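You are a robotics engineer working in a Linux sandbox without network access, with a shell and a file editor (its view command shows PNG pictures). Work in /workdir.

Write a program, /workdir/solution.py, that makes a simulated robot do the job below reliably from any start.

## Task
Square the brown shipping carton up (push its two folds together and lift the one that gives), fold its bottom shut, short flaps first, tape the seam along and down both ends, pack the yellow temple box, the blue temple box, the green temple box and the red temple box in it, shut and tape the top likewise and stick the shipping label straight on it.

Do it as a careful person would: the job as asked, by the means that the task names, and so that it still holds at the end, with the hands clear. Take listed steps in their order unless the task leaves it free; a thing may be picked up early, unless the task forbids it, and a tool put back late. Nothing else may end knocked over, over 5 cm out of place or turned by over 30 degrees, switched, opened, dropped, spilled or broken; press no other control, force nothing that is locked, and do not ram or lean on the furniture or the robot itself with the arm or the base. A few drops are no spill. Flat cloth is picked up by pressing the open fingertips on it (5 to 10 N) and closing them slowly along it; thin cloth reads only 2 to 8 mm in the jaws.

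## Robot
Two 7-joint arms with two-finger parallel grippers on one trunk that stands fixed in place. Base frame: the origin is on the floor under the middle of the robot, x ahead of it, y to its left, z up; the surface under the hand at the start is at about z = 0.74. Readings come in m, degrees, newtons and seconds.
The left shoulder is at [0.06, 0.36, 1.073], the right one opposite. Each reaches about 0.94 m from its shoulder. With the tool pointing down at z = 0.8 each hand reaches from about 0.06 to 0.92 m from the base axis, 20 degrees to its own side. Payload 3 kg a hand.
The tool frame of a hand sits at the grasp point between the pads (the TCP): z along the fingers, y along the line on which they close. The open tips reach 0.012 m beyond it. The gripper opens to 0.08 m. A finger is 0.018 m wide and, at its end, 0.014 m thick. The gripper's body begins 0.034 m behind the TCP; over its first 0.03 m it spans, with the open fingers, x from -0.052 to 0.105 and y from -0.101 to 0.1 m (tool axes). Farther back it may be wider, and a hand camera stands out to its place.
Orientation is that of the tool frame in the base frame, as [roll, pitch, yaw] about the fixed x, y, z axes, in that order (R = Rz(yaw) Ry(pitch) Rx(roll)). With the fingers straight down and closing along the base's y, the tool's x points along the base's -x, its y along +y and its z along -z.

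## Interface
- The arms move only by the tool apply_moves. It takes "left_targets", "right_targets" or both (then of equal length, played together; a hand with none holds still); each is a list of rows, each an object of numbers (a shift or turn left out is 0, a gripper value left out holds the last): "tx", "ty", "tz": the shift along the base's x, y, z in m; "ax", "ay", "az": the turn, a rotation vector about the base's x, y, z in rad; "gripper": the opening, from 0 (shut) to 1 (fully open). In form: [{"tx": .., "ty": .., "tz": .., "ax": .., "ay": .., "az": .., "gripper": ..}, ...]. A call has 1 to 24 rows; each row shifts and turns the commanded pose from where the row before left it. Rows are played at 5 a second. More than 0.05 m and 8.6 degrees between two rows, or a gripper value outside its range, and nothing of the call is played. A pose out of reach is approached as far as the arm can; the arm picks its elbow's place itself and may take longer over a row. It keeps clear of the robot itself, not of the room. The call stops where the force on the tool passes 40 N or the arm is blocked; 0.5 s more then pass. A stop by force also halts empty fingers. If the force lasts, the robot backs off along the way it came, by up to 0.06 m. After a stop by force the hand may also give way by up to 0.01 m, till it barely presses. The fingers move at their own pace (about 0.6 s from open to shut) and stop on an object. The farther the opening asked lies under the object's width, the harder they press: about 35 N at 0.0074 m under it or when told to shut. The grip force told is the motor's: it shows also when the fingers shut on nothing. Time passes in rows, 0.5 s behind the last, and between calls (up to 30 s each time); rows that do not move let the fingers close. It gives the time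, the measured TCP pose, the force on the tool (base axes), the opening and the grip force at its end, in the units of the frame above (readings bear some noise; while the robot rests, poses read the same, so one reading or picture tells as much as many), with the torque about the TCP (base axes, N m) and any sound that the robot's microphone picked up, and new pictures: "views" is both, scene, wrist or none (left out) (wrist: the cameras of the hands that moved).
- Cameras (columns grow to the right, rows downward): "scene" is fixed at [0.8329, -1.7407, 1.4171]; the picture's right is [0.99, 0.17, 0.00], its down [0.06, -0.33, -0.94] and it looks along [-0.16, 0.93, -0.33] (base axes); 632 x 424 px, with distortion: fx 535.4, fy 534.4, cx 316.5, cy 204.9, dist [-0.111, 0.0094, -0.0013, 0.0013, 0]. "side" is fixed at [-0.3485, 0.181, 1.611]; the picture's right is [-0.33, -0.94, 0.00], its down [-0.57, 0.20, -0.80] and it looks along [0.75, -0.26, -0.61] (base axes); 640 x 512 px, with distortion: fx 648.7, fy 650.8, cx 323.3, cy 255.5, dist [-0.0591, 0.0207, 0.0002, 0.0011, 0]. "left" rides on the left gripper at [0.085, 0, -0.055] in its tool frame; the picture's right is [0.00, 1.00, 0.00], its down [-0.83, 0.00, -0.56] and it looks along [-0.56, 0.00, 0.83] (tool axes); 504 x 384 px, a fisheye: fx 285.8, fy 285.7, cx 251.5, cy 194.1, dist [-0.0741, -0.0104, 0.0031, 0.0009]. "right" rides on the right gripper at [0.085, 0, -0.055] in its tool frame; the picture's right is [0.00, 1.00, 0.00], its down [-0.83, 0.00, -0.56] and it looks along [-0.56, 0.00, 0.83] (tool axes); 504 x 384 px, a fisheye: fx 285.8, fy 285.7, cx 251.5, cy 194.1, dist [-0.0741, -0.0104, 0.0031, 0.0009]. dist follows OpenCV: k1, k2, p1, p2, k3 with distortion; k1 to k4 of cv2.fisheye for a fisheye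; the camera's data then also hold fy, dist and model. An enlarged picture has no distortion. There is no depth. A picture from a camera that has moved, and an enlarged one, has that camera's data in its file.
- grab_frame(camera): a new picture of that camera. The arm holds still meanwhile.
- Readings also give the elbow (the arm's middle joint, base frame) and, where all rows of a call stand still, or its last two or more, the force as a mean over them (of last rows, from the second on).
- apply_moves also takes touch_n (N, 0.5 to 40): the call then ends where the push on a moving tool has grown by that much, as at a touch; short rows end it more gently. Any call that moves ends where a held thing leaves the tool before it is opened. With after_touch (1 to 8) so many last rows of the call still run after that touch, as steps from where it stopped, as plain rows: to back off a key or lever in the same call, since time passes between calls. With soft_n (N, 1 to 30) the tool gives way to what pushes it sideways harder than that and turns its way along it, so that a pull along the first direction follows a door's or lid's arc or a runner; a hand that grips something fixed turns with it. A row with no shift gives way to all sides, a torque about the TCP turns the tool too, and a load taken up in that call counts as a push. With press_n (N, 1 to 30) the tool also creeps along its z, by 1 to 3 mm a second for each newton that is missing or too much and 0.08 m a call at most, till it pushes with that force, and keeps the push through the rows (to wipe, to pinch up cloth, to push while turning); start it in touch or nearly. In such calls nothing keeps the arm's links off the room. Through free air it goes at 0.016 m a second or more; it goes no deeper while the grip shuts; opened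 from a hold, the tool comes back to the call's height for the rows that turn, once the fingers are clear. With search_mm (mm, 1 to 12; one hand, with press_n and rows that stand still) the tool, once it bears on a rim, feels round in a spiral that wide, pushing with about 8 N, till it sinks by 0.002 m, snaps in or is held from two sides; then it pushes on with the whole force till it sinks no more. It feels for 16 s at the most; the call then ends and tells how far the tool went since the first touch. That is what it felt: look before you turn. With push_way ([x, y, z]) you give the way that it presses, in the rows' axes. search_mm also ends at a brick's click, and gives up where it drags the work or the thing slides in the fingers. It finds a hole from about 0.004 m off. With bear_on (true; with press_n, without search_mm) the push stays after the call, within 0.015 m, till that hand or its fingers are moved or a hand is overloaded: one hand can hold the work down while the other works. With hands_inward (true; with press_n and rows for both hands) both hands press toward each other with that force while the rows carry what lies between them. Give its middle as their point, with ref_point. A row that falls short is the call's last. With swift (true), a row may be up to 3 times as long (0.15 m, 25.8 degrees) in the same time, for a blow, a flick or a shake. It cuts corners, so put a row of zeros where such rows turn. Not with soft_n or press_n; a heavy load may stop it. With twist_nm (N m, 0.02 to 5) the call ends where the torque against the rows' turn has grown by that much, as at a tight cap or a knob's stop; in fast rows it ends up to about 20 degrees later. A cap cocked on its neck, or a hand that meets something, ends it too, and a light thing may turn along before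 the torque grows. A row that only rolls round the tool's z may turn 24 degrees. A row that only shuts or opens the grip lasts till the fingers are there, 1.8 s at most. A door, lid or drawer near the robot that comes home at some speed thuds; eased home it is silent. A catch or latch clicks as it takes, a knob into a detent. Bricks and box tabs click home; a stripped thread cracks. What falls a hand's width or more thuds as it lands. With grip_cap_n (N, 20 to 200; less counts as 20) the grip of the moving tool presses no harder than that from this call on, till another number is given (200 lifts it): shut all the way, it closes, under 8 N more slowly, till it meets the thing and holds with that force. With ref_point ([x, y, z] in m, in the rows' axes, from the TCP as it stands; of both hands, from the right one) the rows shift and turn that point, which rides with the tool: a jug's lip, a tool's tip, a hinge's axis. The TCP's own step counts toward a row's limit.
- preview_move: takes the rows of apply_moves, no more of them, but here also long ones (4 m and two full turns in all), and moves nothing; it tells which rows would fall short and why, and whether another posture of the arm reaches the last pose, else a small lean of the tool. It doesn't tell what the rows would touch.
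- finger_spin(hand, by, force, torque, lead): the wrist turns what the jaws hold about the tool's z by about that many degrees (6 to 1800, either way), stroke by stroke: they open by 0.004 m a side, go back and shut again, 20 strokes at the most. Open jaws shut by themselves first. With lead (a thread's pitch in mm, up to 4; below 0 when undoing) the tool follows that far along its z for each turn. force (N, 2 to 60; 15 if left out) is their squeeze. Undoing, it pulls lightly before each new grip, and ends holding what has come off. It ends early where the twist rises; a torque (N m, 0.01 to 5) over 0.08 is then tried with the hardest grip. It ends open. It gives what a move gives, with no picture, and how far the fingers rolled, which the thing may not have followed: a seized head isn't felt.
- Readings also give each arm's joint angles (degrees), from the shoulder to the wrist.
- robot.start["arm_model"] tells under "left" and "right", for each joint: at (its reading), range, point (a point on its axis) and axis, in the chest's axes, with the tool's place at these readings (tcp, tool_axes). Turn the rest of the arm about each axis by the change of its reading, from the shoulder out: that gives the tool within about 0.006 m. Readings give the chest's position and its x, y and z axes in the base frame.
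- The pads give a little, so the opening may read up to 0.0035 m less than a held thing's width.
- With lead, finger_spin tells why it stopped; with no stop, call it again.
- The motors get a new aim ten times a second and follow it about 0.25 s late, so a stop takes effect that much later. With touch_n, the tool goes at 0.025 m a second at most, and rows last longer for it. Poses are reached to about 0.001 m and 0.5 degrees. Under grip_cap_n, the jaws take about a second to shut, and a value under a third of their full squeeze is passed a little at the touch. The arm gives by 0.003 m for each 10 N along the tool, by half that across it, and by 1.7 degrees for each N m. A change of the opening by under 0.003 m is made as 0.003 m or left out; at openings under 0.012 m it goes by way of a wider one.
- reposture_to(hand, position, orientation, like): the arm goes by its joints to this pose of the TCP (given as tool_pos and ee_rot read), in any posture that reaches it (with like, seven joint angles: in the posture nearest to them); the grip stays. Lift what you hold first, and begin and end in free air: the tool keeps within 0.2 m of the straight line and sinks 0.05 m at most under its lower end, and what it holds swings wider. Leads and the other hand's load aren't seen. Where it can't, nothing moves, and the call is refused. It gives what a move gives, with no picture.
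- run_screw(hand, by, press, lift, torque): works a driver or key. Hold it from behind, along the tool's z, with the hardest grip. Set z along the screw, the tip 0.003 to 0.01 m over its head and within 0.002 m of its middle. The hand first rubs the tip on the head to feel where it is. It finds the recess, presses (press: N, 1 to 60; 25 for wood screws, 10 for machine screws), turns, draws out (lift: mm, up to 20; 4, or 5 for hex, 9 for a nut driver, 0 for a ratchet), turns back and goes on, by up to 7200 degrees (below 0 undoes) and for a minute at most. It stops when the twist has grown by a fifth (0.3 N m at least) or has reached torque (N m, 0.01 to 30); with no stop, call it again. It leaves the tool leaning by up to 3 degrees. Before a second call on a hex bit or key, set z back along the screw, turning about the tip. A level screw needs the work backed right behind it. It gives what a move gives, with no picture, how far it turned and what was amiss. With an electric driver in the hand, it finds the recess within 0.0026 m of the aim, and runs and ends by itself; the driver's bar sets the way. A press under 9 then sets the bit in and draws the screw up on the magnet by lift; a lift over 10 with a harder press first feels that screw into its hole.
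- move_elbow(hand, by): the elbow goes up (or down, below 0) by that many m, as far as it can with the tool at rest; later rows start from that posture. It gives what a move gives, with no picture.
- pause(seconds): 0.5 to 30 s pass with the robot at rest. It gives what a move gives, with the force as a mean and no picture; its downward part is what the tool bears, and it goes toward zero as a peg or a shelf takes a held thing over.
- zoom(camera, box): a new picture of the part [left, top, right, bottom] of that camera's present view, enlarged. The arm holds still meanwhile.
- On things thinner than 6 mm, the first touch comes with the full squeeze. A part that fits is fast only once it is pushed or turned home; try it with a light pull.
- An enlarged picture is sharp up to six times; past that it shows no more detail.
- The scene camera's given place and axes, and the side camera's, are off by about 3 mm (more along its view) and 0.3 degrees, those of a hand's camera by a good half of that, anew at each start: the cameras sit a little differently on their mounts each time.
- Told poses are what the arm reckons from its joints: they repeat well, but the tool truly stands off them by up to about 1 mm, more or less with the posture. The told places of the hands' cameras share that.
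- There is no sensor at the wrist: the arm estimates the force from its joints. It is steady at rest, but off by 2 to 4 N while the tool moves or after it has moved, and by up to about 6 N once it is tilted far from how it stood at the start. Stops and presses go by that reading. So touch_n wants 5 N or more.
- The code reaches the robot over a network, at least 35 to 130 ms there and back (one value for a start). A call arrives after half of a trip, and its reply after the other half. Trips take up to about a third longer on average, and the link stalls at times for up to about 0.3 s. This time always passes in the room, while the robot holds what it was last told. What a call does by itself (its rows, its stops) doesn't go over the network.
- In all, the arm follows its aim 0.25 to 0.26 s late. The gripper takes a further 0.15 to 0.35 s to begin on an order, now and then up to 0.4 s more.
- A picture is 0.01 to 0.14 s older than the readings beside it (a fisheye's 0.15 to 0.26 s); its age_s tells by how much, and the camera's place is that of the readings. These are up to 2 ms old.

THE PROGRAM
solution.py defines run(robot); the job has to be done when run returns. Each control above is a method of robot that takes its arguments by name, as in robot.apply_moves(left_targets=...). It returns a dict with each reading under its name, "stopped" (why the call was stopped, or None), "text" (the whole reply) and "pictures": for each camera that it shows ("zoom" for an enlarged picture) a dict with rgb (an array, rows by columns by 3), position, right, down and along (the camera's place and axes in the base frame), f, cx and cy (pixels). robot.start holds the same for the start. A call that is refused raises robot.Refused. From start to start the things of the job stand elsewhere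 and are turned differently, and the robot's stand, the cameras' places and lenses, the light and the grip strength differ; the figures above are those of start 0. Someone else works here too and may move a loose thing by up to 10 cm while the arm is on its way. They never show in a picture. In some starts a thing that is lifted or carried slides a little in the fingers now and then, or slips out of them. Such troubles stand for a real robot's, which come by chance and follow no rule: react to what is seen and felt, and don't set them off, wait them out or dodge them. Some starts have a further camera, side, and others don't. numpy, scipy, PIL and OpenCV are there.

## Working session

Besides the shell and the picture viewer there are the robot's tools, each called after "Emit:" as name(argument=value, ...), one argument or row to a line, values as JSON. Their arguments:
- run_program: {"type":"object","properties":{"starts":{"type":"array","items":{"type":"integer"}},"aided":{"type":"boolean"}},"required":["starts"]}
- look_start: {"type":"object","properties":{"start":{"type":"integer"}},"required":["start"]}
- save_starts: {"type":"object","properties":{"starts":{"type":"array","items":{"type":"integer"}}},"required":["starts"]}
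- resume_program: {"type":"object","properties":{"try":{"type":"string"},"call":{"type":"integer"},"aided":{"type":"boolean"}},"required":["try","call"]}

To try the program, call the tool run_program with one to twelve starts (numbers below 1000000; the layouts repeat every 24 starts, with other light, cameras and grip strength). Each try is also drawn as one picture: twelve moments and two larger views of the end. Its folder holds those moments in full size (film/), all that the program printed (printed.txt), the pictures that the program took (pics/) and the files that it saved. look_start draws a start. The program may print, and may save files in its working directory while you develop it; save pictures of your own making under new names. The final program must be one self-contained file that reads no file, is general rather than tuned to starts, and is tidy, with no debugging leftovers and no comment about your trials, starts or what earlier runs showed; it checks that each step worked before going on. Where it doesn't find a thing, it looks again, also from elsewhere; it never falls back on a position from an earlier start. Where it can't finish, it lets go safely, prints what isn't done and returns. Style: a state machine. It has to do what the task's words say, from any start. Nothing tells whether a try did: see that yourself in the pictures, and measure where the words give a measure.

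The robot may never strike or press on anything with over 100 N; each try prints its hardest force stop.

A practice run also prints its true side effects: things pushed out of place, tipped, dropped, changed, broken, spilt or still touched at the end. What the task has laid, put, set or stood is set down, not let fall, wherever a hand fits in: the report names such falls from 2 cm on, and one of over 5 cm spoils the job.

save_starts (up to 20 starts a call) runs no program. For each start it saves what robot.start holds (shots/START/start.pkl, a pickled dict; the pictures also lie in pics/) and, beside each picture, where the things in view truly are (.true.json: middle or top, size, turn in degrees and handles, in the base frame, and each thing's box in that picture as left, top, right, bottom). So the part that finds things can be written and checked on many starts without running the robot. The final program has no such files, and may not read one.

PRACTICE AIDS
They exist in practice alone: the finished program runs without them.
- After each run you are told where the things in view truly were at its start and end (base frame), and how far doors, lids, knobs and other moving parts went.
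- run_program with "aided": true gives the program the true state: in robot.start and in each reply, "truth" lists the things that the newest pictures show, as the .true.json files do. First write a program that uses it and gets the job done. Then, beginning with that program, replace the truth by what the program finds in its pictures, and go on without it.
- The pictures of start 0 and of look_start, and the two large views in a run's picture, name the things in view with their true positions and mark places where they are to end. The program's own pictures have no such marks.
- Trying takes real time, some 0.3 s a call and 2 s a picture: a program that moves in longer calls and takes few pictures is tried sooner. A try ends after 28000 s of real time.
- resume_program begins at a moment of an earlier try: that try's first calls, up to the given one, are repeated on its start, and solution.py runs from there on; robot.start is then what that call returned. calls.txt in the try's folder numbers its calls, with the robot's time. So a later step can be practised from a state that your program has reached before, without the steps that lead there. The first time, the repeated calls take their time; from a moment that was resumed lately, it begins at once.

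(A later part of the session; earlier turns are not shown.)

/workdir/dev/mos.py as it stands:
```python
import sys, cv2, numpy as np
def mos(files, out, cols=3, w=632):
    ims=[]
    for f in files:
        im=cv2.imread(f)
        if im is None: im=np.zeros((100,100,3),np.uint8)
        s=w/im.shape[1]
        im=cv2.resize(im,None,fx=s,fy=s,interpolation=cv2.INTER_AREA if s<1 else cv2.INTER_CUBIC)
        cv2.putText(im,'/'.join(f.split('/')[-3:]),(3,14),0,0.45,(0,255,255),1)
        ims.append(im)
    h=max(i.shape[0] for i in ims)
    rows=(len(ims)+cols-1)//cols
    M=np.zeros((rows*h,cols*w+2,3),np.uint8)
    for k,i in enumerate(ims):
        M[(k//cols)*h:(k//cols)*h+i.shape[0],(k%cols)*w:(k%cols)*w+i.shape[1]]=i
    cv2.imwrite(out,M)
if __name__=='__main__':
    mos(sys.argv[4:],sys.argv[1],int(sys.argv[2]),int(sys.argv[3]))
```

```bash
cd /workdir && cat src/70_pack.py && cat dev/rb.py && cat dev/rb4.py
```

```text
    # ---- turning over

    def clamping(self, axis, turn, tilt, gap=None):
        """Both hands at the carton's end walls, on an axis through them. The left one's open
        fingers turn the carton, which spins on a corner of the right one's fingertips."""
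        edge, out = HEEL if tilt > 0 else TOE, END + (self.gap if gap is None else gap)
        return (axis.at(0, 0, 0, rot(X, turn)).at(-out, 0, edge[0], rot(Z, self.skew) @ aim(180, tilt - 90), edge),
                axis.at(out, 0, 0, rot(X, 35) @ aim(180, 48) @ rot(X, 6), TOE + Y * FINGER))

    def clamp(self, axis, turn, tilt):
        """Bring both hands into their postures over the carton's ends, and close in on the end
        walls till they hold firmly and both left fingers bear alike."""
        arms, along, upright = self.arms, axis.R[:, 0], self.carton.upright
        self.gap, self.skew = -0.001, (self.carton.shear - 90) * cos(turn)
        left, right = self.clamping(axis.moved(Z * (0.17 if upright else 0.12)), turn, tilt, 0.045 if upright else 0.03)
        if not upright:
            arms.fly(left=Pose(left.p + Z * 0.08 - along * 0.05, aim(axis.yaw + 60, 10)))
        arms.fly(left=arms.target["left"], jaws={"left": STROKE, "right": 0},
                 right=Pose(right.p + Z * 0.08 + along * 0.05, aim(axis.yaw + 150, 10)))
        arms.reposture("right", right, (-45, 40, 35, 98, 35, 72, -162))
        arms.reposture("left", left, (45, 35, -10, 100, 70, 35, -100) if upright else (45, 18, 0, 118, 88, 8, 85))

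        def load():
            return vec((arms.force("right") - arms.force("left")) @ along / 2, arms.now["left_moment"][2] * cos(turn))

        left, right = self.clamping(axis, turn, tilt, 0.012)
        arms.move(left=left, right=right, step=0.025, rest=1)
        free = load()
        for _ in range(14):
            left, right = self.clamping(axis, turn, tilt)
            arms.move(left=left, right=right, step=0.004)
            squeeze, twist = load() - free
            if squeeze > 14 and abs(twist) < 0.25:
                self.clamped = True
                return
            self.gap -= 0.001 * (squeeze <= 14)
            self.skew += 2 * twist * (squeeze > 4 and abs(twist) > 0.2)
        raise Trouble("the carton is not between the hands")

    def carry(self, *stations):
        """Lead the clamped carton through stations: its axis, its turn and the left hand's tilt."""
        path = []
        for (a, *before), (b, *after) in zip(stations, stations[1:]):
            angles = np.subtract(after, before)
            turn = np.degrees(np.linalg.norm(turn_between(a, b))) + np.hypot(*angles)
            count = int(max(np.linalg.norm(b.p - a.p) / 0.014, turn / 5)) + 1
            path += [self.clamping(between(a, b, i / count), *(before + angles * i / count))
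                     for i in range(1, count + 1)]
        left, right = map(list, zip(*path))
        self.arms.move(left=left, right=right)

    def unclamp(self, drop):
        """Lower the carton till it stands, and draw the hands back from it."""
        arms, self.clamped = self.arms, False
        arms.move(**{hand: pose.moved(-Z * drop) for hand, pose in arms.target.items()}, step=0.004, touch_n=10)
        left, right = arms.target["left"], arms.target["right"]
        along = unit((right.p - left.p) * (1, 1, 0))
        for out, up, step in ((0.025, 0.005, 0.005), (0.05, 0.17, 0.04)):
            arms.fly(left=left.moved(Z * up - along * out), right=right.moved(Z * up + along * out), step=step)

    def packing_pose(self):
        """A place for the carton with room for both hands beside it, and for one at each box."""
        start, others = self.table.local(self.work_poses()[0].p)[0], self.obstacles()
        middles, skins = [block.pose.p for block in self.boxes.values()], (hand_skin(STROKE), hand_skin(0))

        def room(pose):
            hands = self.clamping(pose.at(0, 0, AXIS), 180, -44, 0.015)
            return min(0.01, clearance(middles, Carton(pose, True).boards()) - 0.112, slack("left", hands[0]) - 0.015,
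                       *[clearance(hand(skin), others) for hand, skin in zip(hands, skins)])

        return max((self.table.at(start + shift, 0.13, 0, rot(Z, yaw))
                    for shift in np.arange(0.06, 0.17, 0.015) for yaw in (-40, -45, -34, -50)), key=room)

    def turn_over(self):
        """Lift the carton between both hands, roll it over and set it on its taped bottom."""
        self.review_boxes()
        carton, goal = self.see_carton(flaps=SHUT), self.packing_pose()
        first, last = carton.pose.at(0, 0, carton.top - AXIS), goal.at(0, 0, AXIS)
        aloft = self.work_poses()[0].at(0.02, -0.005, 0.22, rot(Z, -25) @ rot(Y, 10))
        self.clamp(first, 0, 45)
        rolling = [(aloft, turn, np.interp(turn, (0, 60, 120, 180), (45, 14, 6, -22))) for turn in range(0, 181, 20)]
        self.carry((first, 0, 45), (first.moved(Z * 0.05), 0, 45), *rolling,
                   (last.moved(Z * 0.06), 180, -44), (last.moved(Z * 0.01), 180, -44))
        self.unclamp(0.011)
        self.carton = Carton(goal, True, 180 - carton.shear, (1.3,) * 4)
        self.see_carton(flaps=UNBENT)
        self.park("left", "right")
        return "check_packing"

    # ---- packing

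    def swing_to(self, goal, **options):
        """Lead the right hand, fingers down, to a goal; it turns the way that its wrist allows."""
        start = self.arms.target["right"]
        middle = (start.p + goal.p) / 2
        yaw = bearing(middle - SHOULDER["right"]) + 45 + (wrist_spin(start) + wrist_spin(goal)) / 2
        detour = np.degrees(np.linalg.norm(turn_between(start, goal))) > 90
        self.arms.fly(right=[Pose(middle, aim(yaw))] * int(detour) + [goal], turn=8, rest=1, **options)

    def next_colour(self):
        return next(colour for colour in PACKING_ORDER if colour in self.boxes)

    def over_table(self, point):
        """Whether a point is behind the table's front edge and short of its end, which is beside the feeder."""
        x, y, _ = self.table.local(point)
        return y > -0.03 and x > self.table.local(self.label.p)[0] - 0.22

    def see_boxes(self, reach):
        """Measure the boxes on the table that the open right hand sees. It gives their colours."""
        shot = self.arms.shot("right", BODY_ROW)
        shot.hiding += corners_of(hand_blocks(self.arms.pose("right"), STROKE - 0.006)[4:])
        shot.hiding.append(self.label((CORNERS - 0.5) * (LABEL + 0.008)))
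        found = {colour: find_box(shot, colour, block.pose, reach) for colour, block in self.boxes.items()}
        farthest = {self.next_colour(): reach * 1.5}
        found = {colour: block for colour, block in found.items() if block and self.over_table(block.pose.p)
                 and np.linalg.norm(block.pose.p - self.boxes[colour].pose.p) < farthest.get(colour, 0.13)}
        self.boxes.update(found)
        return list(found)

    def look_for_box(self, colour):
        """Look where the box was, and then over the table."""
        middle = self.carton.pose.p
        places = [(self.boxes[colour].pose.p, 0.33)] + [(middle + self.table.R @ vec(x, y, 0), 0.42) for x, y in
                                                        ((-0.25, 0.05), (-0.1, 0.17), (0.15, 0), (-0.1, -0.05))]
        for place, distance in places:
            view = looking_at(place, distance, aim(bearing(place - SHOULDER["right"]), -5))
            self.swing_to(within_reach("right", view), jaws={"right": STROKE})
            self.boxes[colour] = box_block(on_table(*place[:2], 0))
            if colour in self.see_boxes(0.26):
                return
        raise Trouble(f"the {colour} box can't be seen")

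    def room_for(self, colour, grip):
        """How freely the hand stands at a grip on a box."""
        others = self.obstacles(but=colour) + self.carton.boards()
        skin = hand_skin(2 * self.boxes[colour].high[1] + 0.012)
        if slack("right", grip.moved(Z * 0.1)) < 0.01 or abs(wrist_spin(grip)) > 150:
            return -1.0
        return min(clearance(grip.moved(Z * z)(skin), others) for z in (0, 0.04))

    def best_grip(self, colour):
        """The grip for packing a box; failing that, the freest one. Also whether it is the former."""
        block = self.boxes[colour]

        def worth(grip):
            return min(self.room_for(colour, grip), 0.012) - 1e-5 * abs(wrist_spin(grip))

        grip = max((box_grip(block, end) for end in (0, 180)), key=worth)
        if worth(grip) > 0.002:
            return grip, True
        return max((box_grip(block, end, offset, pitch) for offset in (0, -0.015, 0.015, -0.03, 0.03, -0.04, 0.04)
                    for pitch in (0, -20, 20) for end in (0, 180)), key=worth), False

    def pick_box(self):
        """Find the next box, look again from right above it, grip it and lift it."""
        arms, colour = self.arms, self.next_colour()
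        self.look_for_box(colour)
        for tries_left in (2, 1, 0):
            planned, above = self.boxes[colour].pose, self.best_grip(colour)[0].moved(Z * 0.1)
            if clearance(above(hand_skin(STROKE)), self.carton.boards()) < 0.006 or slack("right", above) < 0:
                return "draw_box"
            self.swing_to(above)
            hidden = colour not in self.see_boxes(0.18)
            if hidden:
                self.look_for_box(colour)
            grip, final = self.best_grip(colour)
            still = np.linalg.norm(self.boxes[colour].pose.p - planned.p) < 0.012
            aligned = not hidden and (grip.R * arms.target["right"].R).sum() > 2.7
            require(still or tries_left, f"the {colour} box keeps moving")
            if still and (aligned or hidden):
                break
        if not aligned:
            self.swing_to(grip.moved(Z * 0.1))
        block = self.boxes[colour]
        arms.move(right=grip.moved(Z * 0.03), jaws={"right": 2 * block.high[1] + 0.012}, step=0.025, rest=1)
        require(not arms.move(right=grip, step=0.005, touch_n=9), f"a finger meets something at the {colour} box")
        arms.grip(right=0)
        out = out_from_under(self.label, block)
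        arms.move(right=[grip.moved(Z * 0.012 + out), grip.moved(Z * 0.05 + out)], step=0.015)
        require(abs(arms.opening("right") - 2 * block.high[1]) < 0.006, f"the {colour} box is not in the jaws")
        self.held = Block(grip.inverse() @ block.pose, block.low, block.high)
        return "place_box" if final else "shift_box"

    def draw_box(self):
        """Draw a box that lies too far off or too near the carton into the open, with the fingertips on its top."""
        arms, colour = self.arms, self.next_colour()
        block, others = self.boxes[colour], self.obstacles(but=colour) + self.carton.boards()

        def room(hand):
            return min(clearance(hand(hand_skin(0)), others), slack("right", hand.moved(Z * 0.1)),
                       0.001 * (130 - abs(wrist_spin(hand))), 0.015)

        def gain(shift):
            there = Block(block.pose.moved(shift), block.low, block.high)
            free = min(room(touch.moved(shift)), self.table.local(there.corners())[:, 1].min(),
                       *[clearance(block.skin() + shift * share, others) + 0.01 for share in (0.4, 0.7, 1)],
                       max(self.room_for(colour, box_grip(there, end)) for end in (0, 180)))
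            return free - 0.03 * np.linalg.norm(shift)

        touch = max((Pose().at(*block.pose(0, 0, block.high[2]), aim(yaw, pitch), HEEL)
                     for pitch in (10, 22, 35) for yaw in range(0, 360, 20)), key=room)
        shift = max((rot(Z, course) @ X * length for length in (0.03, 0.06, 0.1, 0.14)
                     for course in range(0, 360, 30)), key=gain)
        touch = touch.moved(-0.011 * unit(shift))      # drawn by its rear, the box does not tip
        self.swing_to(touch.moved(Z * 0.12), jaws={"right": 0})
        arms.move(right=touch.moved(Z * 0.012), step=0.025)
        require(arms.move(right=touch.moved(-Z * 0.012), step=0.002, touch_n=7), f"the {colour} box is not felt")
        arms.move(right=[arms.target["right"].moved(shift * share - Z * 0.0015) for share in (0, 1)],
                  step=0.005, touch_n=20)
        arms.fly(right=within_reach("right", arms.target["right"].moved(Z * 0.22)))
        self.park("right")
        block.pose = block.pose.moved(shift)
        return "check_packing"

    def shift_box(self):
        """Set the held box down at a free place nearby, to grip it anew."""
        arms, colour = self.arms, self.next_colour()
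        old, others = self.boxes[colour].pose, self.obstacles(but=colour) + self.carton.boards()
        places = [self.table.at(x, y, 0, rot(Z, 90 + wrap(old.yaw - self.table.yaw - 90 + 90, 360) // 180 * 180))
                  for x in self.table.local(self.carton.pose.p)[0] - np.arange(0.24, 0.4, 0.03)
                  for y in np.arange(0.09, 0.25, 0.03)]

        def worth(place):
            block = Block(place, self.held.low, self.held.high)
            room = min(0.015, clearance(block.skin(), others), self.room_for(colour, place @ self.held.pose.inverse()),
                       max(self.room_for(colour, box_grip(block, end)) for end in (0, 180)))
            return room - 0.02 * np.linalg.norm(place.p - old.p)

        place = max(places, key=worth)
        down = place @ self.held.pose.inverse()
        rise = max(0.12 + down.p[2] - arms.target["right"].p[2], 0)
        arms.move(right=arms.target["right"].moved(Z * rise), step=0.03)
        self.swing_to(down.moved(Z * (arms.target["right"].p[2] - down.p[2])), step=0.03)
        arms.move(right=down.moved(Z * 0.015), step=0.025)
        arms.move(right=down, step=0.005, touch_n=7)
        arms.grip(right=2 * self.held.high[1] + 0.012)
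        arms.fly(right=down.moved(Z * 0.12))
        self.boxes[colour], self.held = Block(place, self.held.low, self.held.high), None
        return "check_packing"

    def over_carton(self):
        """The right hand's pose for looking straight down into the open carton."""
        rim = self.carton.pose(0, 0, self.carton.crease + FLAP)
        views = [looking_at(rim, 0.24, aim(self.carton.pose.yaw + 90, pitch)) for pitch in (-20, -16, -12, -8)]
        return next((view for view in views if slack("right", view) > 0.025), views[-1])

    def go_over_carton(self, **options):
        """Bring the right hand over the carton with the elbow up: a low forearm would meet the flaps."""
        view = self.over_carton()
        self.swing_to(view, **options)
        if abs(self.arms.joints("right")[2] - OVER_CARTON[2]) > 20:
            self.arms.reposture("right", view, OVER_CARTON)

    def look_inside(self):
        self.go_over_carton()
        shot = self.arms.shot("right")
        return packed_spans(shot, self.see_carton([shot], flaps=UNBENT))

    def see_held_box(self, shot, colour):
        """Measure how the box sits in the jaws: it may slide and tilt between the pads."""
        hand, held = self.arms.pose("right"), self.held

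        def seat(q):
            return Block(hand.at(*q[:3], rot(Y, q[3])) @ held.pose, held.low, held.high)

        view = View(shot, hand(0.03, 0, 0), 0.065, rim=0.001)
        evidence = view.filled(view.evidence(colour), [seat((x, y, 0, 0)).corners()
                                                       for x in (-0.006, 0.006) for y in (-0.002, 0.002)])
        found, score = fit([(view, evidence)], lambda q: [seat(q).corners()],
                           np.zeros(4), (0.006, 0.001, 0.003, 4), rounds=16)
        require(score > 0.35, f"the {colour} box sits badly in the jaws")
        self.held = Block(hand.inverse() @ seat(found * (1, 0, 1, 1)).pose, held.low, held.high)
        return seat(found)

    def inside(self, x, z, y=0.021):
        """The right hand's fingertips in the carton. Off its middle, the hand leans to fit in."""
        lean = np.sign(x) * np.interp(abs(x), (0, 0.02, 0.025), (0, 6, 10))
        return self.carton.pose.at(x, y, z, rot(Y, -lean) @ aim(90, PACKING_PITCH), TIP)

    def enter(self):
        """Go in between the flaps: the hand's back goes first and makes room for its camera."""
        way = [self.inside(0, self.carton.crease + FLAP + z, y) for y, z in
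               ((0.016, 0.04), (0.016, -0.055), (0.026, -0.062), (0.026, -0.078), (0.021, -0.09))]
        self.arms.move(right=way[0], step=0.03)
        require(not self.arms.move(right=way[1:], step=0.005, touch_n=9), "the hand does not pass between the flaps")

    def leave(self):
        """Draw the hand out of the carton, up its middle."""
        height = np.clip(self.arms.pose("right")(TIP)[2] - TABLE_Z + 0.005, 0.08, 0.225)
        self.arms.move(right=[self.inside(0, height), self.inside(0, 0.225)], step=0.025)

    def place_box(self):
        """Lower the box into the carton and lean it on the rim of a short bottom flap."""
        arms, colour, x, view = self.arms, self.next_colour(), self.slot, self.over_carton()
        arms.move(right=between(arms.target["right"], Pose(view.p, arms.target["right"].R), 0.15).moved(Z * 0.17),
                  step=0.03)
        self.go_over_carton(step=0.03)
        shot = arms.shot("right", BODY_ROW)
        block = self.see_held_box(shot, colour)
        if not -0.059 < (self.held.corners() @ rot(Y, -PACKING_PITCH).T)[:, 0].min() < -0.040:
            return "shift_box"
        shot.hiding.append(Block(block.pose, block.low - 0.002, block.high + 0.002).corners())
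        shot.last_row = FINGER_ROW
        self.see_carton([shot], flaps=UNBENT)
        floor = 2 * BOARD + TABLE_Z - self.inside(0, 0)(self.held.corners())[:, 2].min()
        self.enter()
        arms.move(right=[self.inside(x, 0.07), self.inside(x, floor)], step=0.005, touch_n=8)
        if arms.pose("right")(TIP)[2] - TABLE_Z > floor + 0.018 and self.roomy:
            self.leave()
            return "shift_box"
        arms.grip(right=2 * self.held.high[1] + 0.008)
        self.held = None
        arms.move(right=self.inside(0.92 * x, max(0.058, arms.pose("right")(TIP)[2] - TABLE_Z + 0.03)), step=0.015)
        if len(self.boxes) > 1:
            self.push_apart(-0.02 * np.sign(x), len(PACKING_ORDER) - len(self.boxes) + 1)
        self.leave()
        return "check_packing"

    def push_apart(self, x, count):
        """Come down between the boxes and push them toward the end walls: with the shut fingers,
        and farther by opening them, as far as so many boxes leave room."""
        arms, end = self.arms, 0.02 * np.sign(self.slot)
        arms.move(right=self.inside(x, 0.058), jaws={"right": 0}, step=0.015, rest=1)
        if arms.move(right=self.inside(x, 0.021), step=0.005, touch_n=8):
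            return
        arms.move(right=[self.inside(end, 0.021)] + [self.inside(-0.6 * end, 0.021)] * (count > 2), step=0.008)
        arms.grip(right=0.064 if count > 2 else STROKE)
        arms.move(right=self.inside(-0.6 * end if count > 2 else -end, 0.021), step=0.008)
        arms.move(right=self.inside(0, 0.025), jaws={"right": 0.02}, step=0.004)

    def check_packing(self):
        """Note which boxes lie in the carton, and see that there is room for the next one."""
        for tries_left in (2, 1, 0):
            spans = self.look_inside()
            self.boxes = {colour: block for colour, block in self.boxes.items() if colour not in spans}
            if not self.boxes:
                self.done("pack the boxes")
                return "bring_back"
            edges = [-LONG / 2, *np.ravel(sorted(spans.values(), key=min)), LONG / 2]
            low, high = max(zip(edges[::2], edges[1::2]), key=lambda gap: min(gap[1], 0.07) - max(gap[0], -0.07))
            middle = (low + high) / 2
            offset = np.clip(max(-low, high) - 0.045, 0.018, 0.025) if len(self.boxes) > 1 else min(abs(middle), 0.025)
            self.slot = offset if middle > 0 else -offset
            self.roomy = min(self.slot - low, high - self.slot) > BOX[1] / 2 + FINGER + 0.004
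            if self.roomy or not tries_left:
                return "pick_box"
            self.enter()
            self.push_apart(np.clip(middle, -0.02, 0.02), len(spans))
            self.leave()

    def recover_packing(self):
        """Draw the hand up; a box that it still holds is set down and taken anew."""
        arms, hand = self.arms, self.arms.pose("right")
        arms.settle("right")
        holds = self.held and abs(arms.opening("right") - 2 * self.held.high[1]) < 0.006
        tip = self.carton.pose.local(hand(TIP))
        if np.all(np.abs(tip) < (LONG / 2, SHORT / 2, 0.2)):
            self.leave()
        else:
            arms.fly(right=within_reach("right", hand.moved(Z * max(0.24 - tip[2], 0))), step=0.025)
        if holds:
            return "shift_box"
        self.held = None
        self.park("right")
        return "check_packing"

    def bring_back(self):
        """Carry the carton between both hands to where they can fold and tape it."""
        carton, goal = self.see_carton(flaps=UNBENT), self.work_pose()
        height, lift, *hold = (AXIS + 0.007, 0, 180, -44) if carton.upright else (carton.top - AXIS, 0.01, 0, 45)
        slant = rot(Y, -4 * carton.upright)      # the right hand passes over the tape gun
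        first, last = carton.pose.at(0, 0, height, slant), goal.at(0, 0, height, slant)
        self.clamp(first, *hold)
        self.carry(*[(axis, *hold) for axis in (first, first.moved(Z * lift), last.moved(Z * lift))])
        self.unclamp(lift + 0.001)
        self.carton = Carton(goal, carton.upright, carton.shear, carton.flaps)
        self.see_carton(flaps=UNBENT)
        return "fold_short_flaps"
import sys; sys.path.insert(0,'/workdir/dev')
exec(open('/workdir/dev/ld.py').read())
run='runs/116_start230/pics/'
white=white_of(loadpic(run+'000_right.png'))
def shot_of(n):
    return Shot(loadpic(run+f'{n:03d}_right.png'),white,[],BODY_ROW)
def dbg(shot, colour, near, reach, postures=BOX_POSTURES):
    plan, results = Plan(shot, near(0, 0, 0.03), reach), []
    rims = cv2.dilate((plan.evidence(colour) > 0.2).astype(np.uint8), np.ones((3, 3), np.uint8))
    for r in plan.rectangles(rims): print('  rect',r[0],'%.0f %.3f %.3f'%r[1:])
    guesses = [on_table(*middle, angle) for middle, angle, length, width in plan.rectangles(rims)
               if 0.05 < length < 0.22 and 0.02 < width < 0.12]
    if rims.any() and all(np.linalg.norm(guess.p - near.p) > 0.02 for guess in guesses):
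        guesses.append(near)
    for guess in guesses:
        view = View(shot, guess(0, 0, 0.02), 0.12)
        sights = [(view, view.filled(view.evidence(colour), [box_block(guess, BOX + 0.02).corners()]))]
        for size in postures:
            found, score = fit(sights, lambda q: [box_block(on_table(*q), size).corners()],
                               (*guess.p[:2], guess.yaw), (0.012, 0.012, 12), pull=30, rounds=12)
            block = box_block(on_table(*found), size)
            away = np.linalg.norm(block.pose.p - near.p)
            m=view.outline([block.corners()])>0
            print('  guess',guess.p[:2],'found',found,'score %.2f away %.3f shown %.2f'%(score,away,view.shown[m].mean()),
                  'white %.2f'%((view.saturation[m]<0.25)&(view.light[m]>0.5)).mean())
if __name__=='__main__':
    near=on_table(0.505,0.085,68)
    for n in (328,330,336,338,423,425):
        print(n, shot_of(n).pose.p); dbg(shot_of(n),'red',near,0.18 if n in (330,425) else 0.26)
exec(open('/workdir/dev/rb.py').read().split("if __name__")[0])
from multiprocessing import Pool
cv2.setNumThreads(1)
old=View.filled
def new(self, weight, shapes):
        inside = self.outline(shapes) > 0
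        parts = [b & inside for b in self.blobs(weight > 0.3) if (b & inside).sum() > 0.4 * b.sum()]
        if not parts:
            return weight
        core = hull_of(parts)
        paper = np.percentile(self.light[core], 95)
        white = cv2.morphologyEx(((self.light > 0.8 * paper) & (self.saturation < 0.2)).astype(np.uint8),
                                 cv2.MORPH_CLOSE, self.brush(2))
        stickers = [cv2.dilate(b.astype(np.uint8), self.brush(0.003 * self.zoom)) > 0 for b in self.blobs(white)
                    if (b & core).sum() > 0.35 * b.sum() and (b & inside).sum() > 0.97 * b.sum()]
        whole = np.any(parts + stickers, axis=0).astype(np.uint8)
        solid = cv2.morphologyEx(whole, cv2.MORPH_OPEN, self.brush(1.5)) if stickers else whole
        whole = hull_of([solid > 0]) if solid.any() else core
        return np.where((cv2.erode(whole.astype(np.uint8), self.brush(0.5)) > 0) & self.shown, np.float32(1), weight)
def scored(shot,colour,near,size):
    view = View(shot, near(0, 0, 0.02), 0.12)
    sights = [(view, view.filled(view.evidence(colour), [box_block(near, BOX + 0.02).corners()]))]
    found, score = fit(sights, lambda q: [box_block(on_table(*q), size).corners()], (*near.p[:2], near.yaw), (0.012, 0.012, 12), pull=30, rounds=12)
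    return found,score,view.shown[view.outline([box_block(on_table(*found),size).corners()]) > 0].mean()
def one(run):
    run+='/pics/'; out=[]
    wl,wr=white_of(loadpic(run+'000_left.png')),white_of(loadpic(run+'000_right.png'))
    right=Shot(loadpic(run+'002_right.png'),wr); left=Shot(loadpic(run+'003_left.png'),wl)
    flat=find_flat_carton(right,right.pose.p)
    View.filled=old
    boxes={c:find_box(left,c,flat.at(-0.2,0,0),0.38,postures=[BOX]) for c in PACKING_ORDER}
    jobs=[('003',left,c) for c in boxes if boxes[c]]
    for f in sorted(glob.glob(run+'*_right.png')):
        n=int(os.path.basename(f)[:3])
        if not 225<n<345: continue
        shot=Shot(loadpic(f),wr,[],BODY_ROW)
        for c,b in boxes.items():
            if b is None: continue
            q=shot.pose.local(b.pose.p)
            if q[2]>0 and np.hypot(*q[:2])<0.35*q[2] and q[2]<0.4: jobs.append((n,shot,c))
    for n,shot,c in jobs:
        r=[]
        for f in (old,new):
            View.filled=f; r.append(scored(shot,c,boxes[c].pose,BOX))
        if max(r[0][1],r[1][1])>0.3:
            out.append((run[-9:-6],n,c,r[0][1],r[1][1],1000*np.linalg.norm(r[0][0][:2]-r[1][0][:2]),abs(r[0][0][2]-r[1][0][2]),r[0][2]))
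    return out
runs=sorted(glob.glob('runs/116_start*'))+sorted(r for r in glob.glob('runs/1*_start2[012][0-9]') if 204<=int(r[-3:])<=227 and os.path.exists(r+'/pics/003_left.png') and os.path.exists(r+'/pics/002_right.png'))[:24]
with Pool(os.cpu_count()) as p: res=sum(p.map(one,runs),[])
a=np.array([r[3:] for r in res]); print(len(res),'old',np.percentile(a[:,0],[1,5,25,50]),'new',np.percentile(a[:,1],[1,5,25,50]),'dp',np.percentile(a[:,2],[50,90,99]))
for r in res:
    if abs(r[3]-r[4])>0.1 or r[5]>2 or (r[3]>0.55)!=(r[4]>0.55): print('%s %s %s old %.2f new %.2f dp %.1f dyaw %.1f shown %.2f'%r)
```

```bash
cd /workdir && cat src/30_vision.py && sed -n 1,140p src/50_job.py
```

```text
# ---------------------------------------------------------------- vision

FINGER_ROW, BODY_ROW = 252, 360    # the hand's own fingers and its body show below these rows

# A colour is a range of hues and a saturation, in logarithmic chroma against the robot's white.
COLOURS = {"brown": (36, 70, 0.40), "yellow": (71, 100, 0.90), "green": (130, 175, 0.62),
           "blue": (195, 240, 0.58), "red": (-2, 22, 0.85), "orange": (22, 74, 1.02)}
# In the carton the walls tint the light, so there a colour is told by its chroma against the board's.
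TINTS = {"board": (0, 0), "sticker": (-0.17, -0.25),
         "yellow": (0.06, 0.62), "blue": (-0.52, -0.62), "green": (-0.62, 0), "red": (0.56, -0.23)}


def white_of(picture):
    """The colour of the hand's white body, which fills the bottom of its camera's picture."""
    return np.median(picture["rgb"][-12:-2, 200:300].reshape(-1, 3), axis=0)


class Shot:
    """A picture of a hand camera, with the solids that may hide things in it."""

    def __init__(self, picture, white, hiding=(), last_row=FINGER_ROW):
        self.picture, self.white, self.hiding, self.last_row = picture, white, list(hiding), last_row
        self.pose = Pose(picture["position"], np.column_stack([picture[k] for k in ("right", "down", "along")]))

    def colours_at(self, points):
        """The picture at a grid of points in space, and where it shows them."""
        cam, c = self.picture, self.pose.local(points)
        radius = np.hypot(c[..., 0], c[..., 1]) + 1e-12
        angle = np.arctan2(radius, c[..., 2])
        scale = angle * np.polyval([*cam["dist"][::-1], 1], angle ** 2) / radius
        u = (cam["cx"] + cam["f"] * scale * c[..., 0]).astype(np.float32)
        v = (cam["cy"] + cam["fy"] * scale * c[..., 1]).astype(np.float32)
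        rgb = cv2.GaussianBlur(cam["rgb"].astype(np.float32), (0, 0), 0.7)
        shown = ((u > 1) & (u < rgb.shape[1] - 2) & (v > 1) & (v < self.last_row)
                 & (np.hypot(u - cam["cx"], v - cam["cy"]) < 0.505 * rgb.shape[1]))
        return cv2.remap(rgb, u, v, cv2.INTER_LINEAR), shown


class Patch:
    """Part of a shot, resampled at a grid of points in space."""

    def __init__(self, shot, points):
        self.points = points
        rgb, self.shown = shot.colours_at(points)
        level = np.log((rgb + 4) / (shot.white + 4))
        self.warm, self.yellowish = level[..., 0] - level[..., 1], level[..., 1] - level[..., 2]
        self.hue = np.degrees(np.arctan2(self.yellowish, self.warm))
        self.saturation = np.hypot(self.warm, self.yellowish)
        self.light = (rgb / shot.white).max(axis=-1)

    def evidence(self, colour):
        """From 1 where the colour shows to -1 where it does not; 0 where that can't be told."""
        low, high, full = COLOURS[colour]
        fits = np.abs(wrap(self.hue - (low + high) / 2)) < (high - low) / 2
        weight = np.clip(4 * self.saturation / full - 2, -1, 1)
        weight = np.where(fits, weight * (self.saturation < 1.8 * full), np.where(weight < 0, -1.0, -0.5))
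        return (weight * np.clip(self.light / 0.08 - 1, 0, 1) * self.shown).astype(np.float32)

    def blobs(self, mask):
        """The pixels of each connected part of a mask, largest first."""
        mask = cv2.morphologyEx(mask.astype(np.uint8), cv2.MORPH_OPEN, np.ones((2, 2), np.uint8))
        count, labels, stats, _ = cv2.connectedComponentsWithStats(mask)
        return [labels == i for i in sorted(range(1, count), key=lambda i: -stats[i, cv2.CC_STAT_AREA])[:8]]


class Plan(Patch):
    """A shot laid onto a level plane around a place."""
    CELL = 0.002

    def __init__(self, shot, middle, half):
        steps = np.arange(-half, half, self.CELL)
        x, y = np.meshgrid(steps, steps)
        super().__init__(shot, middle + np.dstack([x, y, 0 * x]))

    def rectangles(self, mask):
        """For each blob: its middle, its long side's bearing, its length and its width."""
        for blob in self.blobs(mask):
            middle, size, angle = cv2.minAreaRect(self.points[blob][:, :2].astype(np.float32))
            yield np.array(middle), angle + 90 * (size[1] > size[0]), max(size), min(size)


class View(Patch):
    """A shot as a pinhole camera would take it that is aimed at a ball in space."""
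    SIZE = 560

    def __init__(self, shot, middle, radius, rim=0.0):
        along = unit(middle - shot.pose.p)
        right = unit(np.cross(shot.pose.R[:, 1], along))
        self.pose = Pose(shot.pose.p, np.column_stack([right, np.cross(along, right), along]))
        self.focal = self.SIZE / 2 / np.tan(np.arcsin(min(radius / np.linalg.norm(middle - shot.pose.p), 0.85)))
        self.enlarged = self.focal / shot.picture["f"]
        self.zoom = shot.picture["f"] / np.linalg.norm(middle - shot.pose.p)      # camera pixels in a metre
        self.blur = max(1.5, rim * self.zoom)      # an outline can't be told within so many of them
        steps = (np.arange(self.SIZE) - self.SIZE / 2) / self.focal
        x, y = np.meshgrid(steps, steps)
        super().__init__(shot, self.pose(np.dstack([x, y, 1 + 0 * x])))
        self.shown &= self.outline(shot.hiding) == 0

    def outline(self, shapes):
        """The mask of convex shapes, each given by its points."""
        mask = np.zeros((self.SIZE, self.SIZE), np.uint8)
        for points in shapes:
            c = self.pose.local(points)
            if c[:, 2].max() > 0.02:
                pixels = c[:, :2] / np.maximum(c[:, 2:], 0.02) * self.focal + self.SIZE / 2
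                cv2.fillConvexPoly(mask, cv2.convexHull(np.round(pixels * 16).astype(np.int32)), 1, shift=4)
        return mask

    def filled(self, weight, shapes):
        """Evidence with the white sticker inside a thing's coloured rim counted as the thing."""
        inside = self.outline(shapes) > 0
        parts = [b & inside for b in self.blobs(weight > 0.3) if (b & inside).sum() > 0.4 * b.sum()]
        if not parts:
            return weight
        core = hull_of(parts)
        paper = np.percentile(self.light[core], 95)
        white = cv2.morphologyEx(((self.light > 0.8 * paper) & (self.saturation < 0.2)).astype(np.uint8),
                                 cv2.MORPH_CLOSE, self.brush(2))
        stickers = [cv2.dilate(b.astype(np.uint8), self.brush(0.003 * self.zoom)) > 0 for b in self.blobs(white)
                    if (b & core).sum() > 0.35 * b.sum() and (b & inside).sum() > 0.97 * b.sum()]
        solid = cv2.morphologyEx(np.any(parts + stickers, axis=0).astype(np.uint8), cv2.MORPH_OPEN, self.brush(1.5))
        whole = hull_of([solid]) if stickers and solid.any() else core      # without the fringes of things behind
        return np.where((cv2.erode(whole.astype(np.uint8), self.brush(0.5)) > 0) & self.shown, np.float32(1), weight)

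    def brush(self, radius):
        """A disc with a radius in the camera's own pixels."""
        return cv2.getStructuringElement(cv2.MORPH_ELLIPSE, (2 * int(radius * self.enlarged + 0.5) + 1,) * 2)


def hull_of(masks):
    hull = np.zeros(masks[0].shape, np.uint8)
    cv2.fillConvexPoly(hull, cv2.convexHull(cv2.findNonZero(np.any(masks, axis=0).astype(np.uint8))), 1)
    return hull > 0


def cover(sights, shapes):
    """How much evidence the shapes' outline covers in the sights: pairs of a view and its evidence."""
    masks = [view.outline(shapes) for view, _ in sights]
    return sum(cv2.mean(weight, mask)[0] * cv2.countNonZero(mask) for (_, weight), mask in zip(sights, masks))


def fit(sights, model, guess, spread, pull=0.0, rounds=22):
    """The numbers for which the model's outline covers the most evidence; `pull` holds each number
    to its guess. It also gives how well the outline's two sides agree with the evidence, from -1 to 1."""
    guess, spread = np.array(guess, float), np.array(spread, float)

    def gain(step):
        return cover(sights, model(guess + step * spread)) - np.sum(pull * step ** 2)

    random = np.random.default_rng(0)
    n = len(guess)
    mean, cov, best = np.zeros(n), np.eye(n), (gain(np.zeros(n)), np.zeros(n))
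    for _ in range(rounds + 2 * n):
        steps = random.multivariate_normal(mean, cov, 16 + 4 * n)
        gains = np.array([gain(step) for step in steps])
        elite = steps[np.argsort(-gains)[:len(steps) // 4]]
        cov = 0.5 * cov + 0.5 * (elite - mean).T @ (elite - mean) / len(elite)
        mean = elite.mean(axis=0)
        best = max(best, (gains.max(), elite[0]), key=lambda pair: pair[0])
    numbers = guess + best[1] * spread
    return numbers, agreement(sights, model(numbers))


def agreement(sights, shapes):
    """The lesser of how well a band inside and one outside the outline's blur fit the evidence."""
    inner, outer, pixels = [], [], 0
    for view, weight in sights:
        mask, near, far = view.outline(shapes), view.brush(view.blur), view.brush(view.blur + 3)
        inner.append(weight[(cv2.erode(mask, near) > cv2.erode(mask, far)) & view.shown])
        outer.append(-weight[(cv2.dilate(mask, near) < cv2.dilate(mask, far)) & view.shown])
        pixels += min(len(inner[-1]), len(outer[-1])) / view.enlarged ** 2
    return min(np.concatenate(inner).mean(), np.concatenate(outer).mean()) if pixels > 150 else -1.0


def carton_sights(shots, middle, radius):
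    views = [View(shot, middle, radius, BOARD) for shot in shots]      # the board's cut edges are dark
    return [(view, view.evidence("brown")) for view in views]


def find_flat_carton(shot, near):
    plan = Plan(shot, vec(*near[:2], TABLE_Z + 0.006), 0.6)
    for middle, angle, length, width in plan.rectangles(plan.evidence("brown") > 0.3):
        if length > 0.3 and width > 0.18:
            yaw = bearing(middle) - 45 + wrap(angle - bearing(middle) + 45, 180)
            guess = on_table(*middle, yaw)
            sights = carton_sights([shot], guess.p, 0.3)
            found, score = fit(sights, lambda q: corners_of(lying_carton(on_table(*q), 2)),
                               (*guess(-SHORT / 2, 0, 0)[:2], yaw), (0.02, 0.02, 5))
            if score > 0.45:
                return on_table(*found)
    return None


def find_table(shot, carton):
    """A pose on the table's front edge, before the flat carton, with x along the edge."""
    plan = Plan(shot, carton(0.085, -0.1, 0), 0.4)
    place = carton.local(plan.points)
    plain = plan.shown & (plan.saturation < 0.25) & (plan.light > 0.15)
    tint = cv2.GaussianBlur(plan.warm - plan.yellowish, (0, 0), 1.5)
    beside = plain & (np.abs(place[..., 1]) < 0.05) & (np.abs(np.abs(place[..., 0] - 0.085) - 0.23) < 0.02)
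    if not beside.any():
        return None
    weight = np.where(np.abs(tint - np.median(tint[beside])) < 0.08, 1, -1)
    use = plain & (np.abs(place[..., 0] - 0.085) < 0.33) & (place[..., 1] < 0.05)
    points, weight, best = plan.points[use] - carton.p, weight[use], (0, 0, 0)
    for yaw in carton.yaw + np.arange(-25, 25, 0.5):
        depth = points @ rot(Z, yaw)[:, 1]
        order = np.argsort(-depth)
        total = np.cumsum(weight[order])
        best = max(best, (total.max(), yaw, depth[order[total.argmax()]]))
    count, yaw, depth = best
    return on_table(*carton.p[:2], yaw).at(0, depth, 0) if count > 1500 and depth < -0.05 else None


def find_label(shot, near, reach, height, yaw):
    """The white label at a height over the table, with its x within 90 degrees of yaw."""
    plan = Plan(shot, vec(*near[:2], TABLE_Z + height), reach)
    for level in (0.8, 0.68, 0.92, 0.56):
        white = ((plan.light > level) & (plan.saturation < 0.18) & plan.shown).astype(np.uint8)
        for middle, angle, length, width in plan.rectangles(cv2.morphologyEx(white, cv2.MORPH_CLOSE, np.ones((3, 3)))):
            if abs(length - LABEL[0]) > 0.02 or not -0.012 < width - LABEL[1] < 0.03:
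                continue
            guess = on_table(*middle, yaw + wrap(angle - yaw, 180), height)
            view = View(shot, guess.p, 0.11)
            weight = np.clip((view.light - level) / 0.12, -1, 1)
            weight = (np.where(view.saturation < 0.2, weight, -1) * view.shown).astype(np.float32)
            weight[view.outline([guess((CORNERS - 0.5) * LABEL * 0.85)]) > 0] = 1
            found, score = fit([(view, weight)], lambda q: [on_table(*q, height)((CORNERS - 0.5) * LABEL)],
                               (*middle, guess.yaw), (0.006, 0.006, 4), rounds=14)
            if score > 0.45:
                return on_table(*found, height)
    return None


def label_sights(shot, carton):
    """Before the carton's top, the label is what has no colour."""
    top = carton.pose.at(0, 0, carton.top)
    view = View(shot, top(0, 0, 0.02), 0.16, rim=0.003)
    view.shown &= view.outline([top((CORNERS - 0.5) * (LONG, SHORT, 0))]) > 0
    return [(view, -np.maximum(view.evidence("brown"), view.evidence("orange")))]


def bare_length(shots, carton):
    """How much of the tape's way over the carton shows no tape, which is more saturated than the board."""
    y, way = np.meshgrid(np.arange(-0.06, 0.061, 0.002), np.arange(-0.155, 0.156, 0.01))
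    points = carton.pose(np.dstack([np.clip(way, -END, END), y, carton.top - np.maximum(np.abs(way) - END, 0)]))
    taped = np.zeros(len(way), bool)
    for shot in shots:
        patch = Patch(shot, points)
        middle, sides = (np.median(patch.saturation[:, part], axis=1)
                         for part in (np.abs(y[0]) < 0.013, np.abs(y[0]) > 0.037))
        facing = (np.abs(way[:, 0]) < END) | (way[:, 0] * carton.pose.local(shot.pose.p)[0] > 0)
        taped |= facing & (middle > sides + 0.15)
    return 0.01 * np.sum(~taped)


def find_box(shot, colour, near, reach, postures=BOX_POSTURES):
    """The box of this colour on the table, as a block, on whichever face it rests. The search
    starts from each patch of the colour, and from the pose `near`."""
    plan, results = Plan(shot, near(0, 0, 0.03), reach), []
    rims = cv2.dilate((plan.evidence(colour) > 0.2).astype(np.uint8), np.ones((3, 3), np.uint8))
    guesses = [on_table(*middle, angle) for middle, angle, length, width in plan.rectangles(rims)
               if 0.05 < length < 0.22 and 0.02 < width < 0.12]
    if rims.any() and all(np.linalg.norm(guess.p - near.p) > 0.02 for guess in guesses):
        guesses.append(near)
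    for guess in guesses:
        view = View(shot, guess(0, 0, 0.02), 0.12)
        sights = [(view, view.filled(view.evidence(colour), [box_block(guess, BOX + 0.02).corners()]))]
        for size in postures:
            found, score = fit(sights, lambda q: [box_block(on_table(*q), size).corners()],
                               (*guess.p[:2], guess.yaw), (0.012, 0.012, 12), pull=30, rounds=12)
            block = box_block(on_table(*found), size)
            away = np.linalg.norm(block.pose.p - near.p)
            least_shown = 0.4 if away < 0.012 else 0.85
            if score > 0.55 and view.shown[view.outline([block.corners()]) > 0].mean() > least_shown:
                results.append((score + 0.04 * (size is BOX) - 0.5 * away, block))
    return max(results, key=lambda result: result[0])[1] if results else None


def packed_spans(shot, carton):
    """For each box in the carton, from where to where it lies along the seam."""
    plan, spans = Plan(shot, carton.pose(0, 0, 0.041), 0.16), {}
    place, chroma = carton.pose.local(plan.points), np.dstack([plan.warm, plan.yellowish])
    inside = (np.abs(place[..., 0]) < LONG / 2 + 0.01) & (np.abs(place[..., 1]) < SHORT / 2 + 0.01)
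    chroma -= np.median(chroma[inside], axis=0)
    nearest = np.argmin([np.linalg.norm(chroma - tint, axis=-1) for tint in TINTS.values()], axis=0)
    for colour in PACKING_ORDER:
        parts = [blob for blob in plan.blobs((nearest == list(TINTS).index(colour)) & inside) if blob.sum() > 40]
        if parts and hull_of(parts).sum() * plan.CELL ** 2 > 0.0012:
            spans[colour] = np.percentile(place[np.any(parts, axis=0)][:, 0], (3, 97))
    return spans


def gun_sights(shot, gun):
    view = View(shot, gun(0.07, 0, 0), 0.18, 0.003)
    return [(view, np.maximum(view.evidence("red"), view.evidence("orange")))]


def find_gun(shot, near, reach):
    plan = Plan(shot, vec(*near[:2], TABLE_Z + 0.04), reach)
    mask = np.maximum(plan.evidence("red"), plan.evidence("orange")) > 0.3
    for blob in plan.blobs(cv2.dilate(mask.astype(np.uint8), np.ones((7, 7), np.uint8))):
        blob &= mask
        orange, red = blob & (plan.hue > 45), blob & (plan.hue < 22)
        if min(orange.sum(), red.sum()) * plan.CELL ** 2 < 0.001:
            continue
        roll = plan.points[orange].mean(axis=0)
        away = plan.points[red] - roll
        handle = away[np.linalg.norm(away, axis=1) > 0.08]
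        if len(handle) < 50:
            continue
        guess = on_table(*roll[:2], bearing(-handle.mean(axis=0)) - 12, GUN_HEIGHT).at(-0.13, -0.027, 0)
        found, score = fit(gun_sights(shot, guess), lambda q: gun_shapes(on_table(*q, GUN_HEIGHT)),
                           (*guess.p[:2], guess.yaw), (0.015, 0.015, 6))
        if score > 0.4:
            return on_table(*found, GUN_HEIGHT)
    return None


# ---------------------------------------------------------------- the job

STEPS = ("square the carton", "fold its bottom", "tape its bottom", "pack the boxes", "fold its top", "tape its top",
         "put the tape gun back", "stick the label on straight")
PARKED = {"left": Pose((0.30, 0.26, 1.14), aim(-45)), "right": Pose((0.50, -0.50, 1.12), aim(20))}
PARKED_POSTURE = {"left": (23, -57, 0, 155, 0, 82, -22), "right": (-17, -17, 0, 130, 0, 67, -38)}
OVERVIEW = {"left": Pose((0.39, 0.03, 1.10), aim(-45)), "right": Pose((0.62, -0.36, 1.19), aim(45, -5))}
NEAR, RIGHT, FAR, LEFT = range(4)
UNBENT = (0.3, 0.3, 0.3, 0.3)                   # how far flaps that were never folded may lean
SHUT = (1, 0, 1, 0)                             # and how far those that are held or taped shut
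TAKING_GUN = (10, 66, -35, 65, 75, 48, 95)      # postures of the right arm
OVER_CARTON = (0, 30, 10, 72, -6, 90, 0)


def ramp(x, start, end):
    return float(np.clip((x - start) / (end - start), 0, 1))


def require(condition, complaint):
    if not condition:
        raise Trouble(complaint)


class Job:
    """Each state is a method that does one step, checks it and names the next state."""

    def __init__(self, robot):
        self.arms, self.to_do = Arms(robot), list(STEPS)
        self.table = self.flat = self.carton = self.label = self.gun = None
        self.gun_home = self.gun_place = None
        self.shear, self.boxes, self.held, self.slot, self.roomy = 2, {}, None, 0.0, True
        self.grip, self.since_rip, self.taped, self.strips, self.searches = None, [], False, 0, 0
        self.bite = self.idle = self.depth = 0.0
        self.rim_press, self.gap, self.skew = 0.0025, 0.0, 0.0
        self.clamped = self.label_held = False

    def done(self, step):
        self.to_do = [other for other in self.to_do if other != step]

    def park(self, *hands):
        """Bring hands that are in free air to rest beside the work, with the elbows up."""
        for hand in hands:
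            self.arms.reposture(hand, PARKED[hand], PARKED_POSTURE[hand])

    # ---- looking

    def leaflet(self):
        """The stand of the packing leaflet at the back of the table."""
        foot = self.table.at(self.table.local(SHOULDER["left"])[0] + 0.66, 0.338, 0, rot(X, -16))
        return Block(foot, (0, 0, 0), (0.55, 0.1, 0.37))

    def obstacles(self, but=None):
        """The loose things on the table, the feeder and the leaflet."""
        return ([block for colour, block in self.boxes.items() if colour != but]
                + feeder_blocks(self.label) + gun_blocks(self.gun) + [self.leaflet()])

    def survey(self):
        """Find the flat carton, the table's edge, the tape gun, the label and the boxes."""
        arms, boxes = self.arms, {}
        flat = table = gun = label = None
        for dx, dy in ((0, 0), (0.06, -0.06), (-0.06, -0.04), (0.0, 0.08)):
            arms.fly(right=OVERVIEW["right"].moved((dx, dy, 0)), left=OVERVIEW["left"].moved((dx, dy / 2, 0)), rest=1)
            right, left = arms.shot("right"), arms.shot("left")
            flat = flat or find_flat_carton(right, right.pose.p)
            if flat is None:
                continue
            table = table or find_table(right, flat)
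            gun = gun or find_gun(right, flat(0.42, 0, 0), 0.35)
            for shot in (left, right):
                label = label or find_label(shot, flat(-0.25, 0.2, 0), 0.3, FEEDER_TOP, flat.yaw + 90)
                for colour in PACKING_ORDER:
                    boxes[colour] = (boxes.get(colour)
                                     or find_box(shot, colour, flat.at(-0.2, 0, 0), 0.38, postures=[BOX]))
            if table and gun and label and all(boxes.values()):
                self.flat, self.table, self.label, self.boxes = flat, table, label, boxes
                self.gun = self.gun_home = gun
                return "open_tube"
        raise Trouble("not all the things of the job can be seen")

    def review_boxes(self):
        """Someone may have moved a box meanwhile; the left hand looks at them again."""
        self.arms.fly(left=OVERVIEW["left"], rest=1)
        shot = self.arms.shot("left")
        self.boxes = {colour: find_box(shot, colour, block.pose, 0.18, postures=[BOX]) or block
                      for colour, block in self.boxes.items()}

    def take_viewpoints(self, middle):
        """Both hands look at a point: the right one from the front, the left one from the left."""
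        yaw = self.table.yaw
        self.arms.fly(right=looking_at(middle, 0.42, aim(yaw + 80, 5)),
                      left=looking_at(middle, 0.46, aim(yaw, 25)), rest=1)
        return [self.arms.shot(hand) for hand in SHOULDER]

    def see_lying(self, shots, spread=0.012):
        sights = carton_sights(shots, self.flat(0.08, 0, 0.03), 0.29)
        found, score = fit(sights, lambda q: corners_of(lying_carton(on_table(*q[:3]), abs(q[3]))),
                           (*self.flat.p[:2], self.flat.yaw, self.shear), (spread, spread, 3, 2 + self.shear / 3))
        require(score > 0.5, "the lying carton is not where it was")
        self.flat, self.shear = on_table(*found[:3]), abs(found[3]) if abs(found[3]) > 4.5 else 2

    def see_carton(self, shots=None, spread=0.012, shear=1.0, flaps=(3, 3, 3, 3), doubt=False):
        """Measure the standing carton, starting from what is expected of it. In doubt, its long
        flaps may stand quite otherwise."""
        old = self.carton
        shots = shots or self.take_viewpoints(old.pose(0, 0, old.crease - 0.02))

        def carton(q):
            return Carton(on_table(*q[:3]), old.upright, q[3], q[4:])

        sights = carton_sights(shots, old.pose(0, 0, old.waist + 0.02), 0.25 + spread)
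        for flap in (NEAR, FAR) * doubt:
            old.flaps[flap] = max((0, 10, 20, 30, 40, 50, 90), key=lambda angle: cover(
                sights, corners_of(old.folded(flap, angle).boards())) - 4 * abs(angle - old.flaps[flap]))
        for widen, enough in ((1, 0.5), (3, 0.38)):
            found, score = fit(sights, lambda q: corners_of(carton(q).boards()),
                               (*old.pose.p[:2], old.pose.yaw, old.shear, *old.flaps),
                               (spread * widen, spread * widen, 3 * widen, shear, *flaps),
                               pull=vec(0, 0, 0, 40, 40, 40, 40, 40))
            if score > enough:
                self.carton = carton(found)
                return self.carton
        raise Trouble("the standing carton is not where it was")

    # ---- erecting the carton

    def squeeze_poses(self, y, shear, give=0.0):
        """Both hands at the folds of the lying carton while it is opened to a shear. Late in the
        stroke the left fold is lifted too, so that the rising wall clears the left hand."""
        late = ramp(shear, 35, 70)
        tilt = 9.5 * late
        left = self.flat.at(LONG * (0.5 - cos(tilt)) - 0.001, y, LONG * sin(tilt) + 0.005,
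                            aim(0, 28 * late), TOE - Z * 0.004)
        right = self.flat.at(LONG / 2 + SHORT * cos(shear - tilt) + BOARD * sin(shear) + give, y,
                             BOARD + SHORT * sin(shear - tilt),
                             aim(0, 16 - 14 * late, 6 - 6 * late), HEEL - Z * 0.0055)
        return left, right

    def open_tube(self):
        """Push the two folds together and lift the one that gives."""
        arms, skin, others = self.arms, hand_skin(0), self.obstacles()
```

```bash
cd /workdir && ls runs/120_start260/pics/*_right.png | awk -F/ '{print $NF}' | tr '\n' ' ' ; python3 dev/mos.py dev/m.png 3 504 runs/120_start260/pics/002_right.png runs/120_start260/pics/003_left.png runs/120_start260/pics/000_side.png $(ls runs/120_start260/pics/*_right.png | awk -F/ '{n=substr($NF,1,3)+0; if (n>=236 && n<=256) print}' | head -6)
```

```text
000_right.png 002_right.png 007_right.png 024_right.png 045_right.png 064_right.png 080_right.png 093_right.png 110_right.png 112_right.png 119_right.png 122_right.png 126_right.png 135_right.png 178_right.png 199_right.png 210_right.png 216_right.png 239_right.png 244_right.png 246_right.png 248_right.png 250_right.png 252_right.png 255_right.png 259_right.png 261_right.png 263_right.png 265_right.png 268_right.png 270_right.png 274_right.png 276_right.png 278_right.png 280_right.png 283_right.png 285_right.png 289_right.png 291_right.png 293_right.png 295_right.png 298_right.png 300_right.png 304_right.png 306_right.png 308_right.png 310_right.png 313_right.png 315_right.png 319_right.png 321_right.png 323_right.png 325_right.png 328_right.png 330_right.png 334_right.png 336_right.png 338_right.png 340_right.png 343_right.png 345_right.png 349_right.png 351_right.png 353_right.png 355_right.png 357_right.png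 359_right.png 364_right.png 366_right.png 368_right.png 370_right.png 372_right.png 374_right.png 
```

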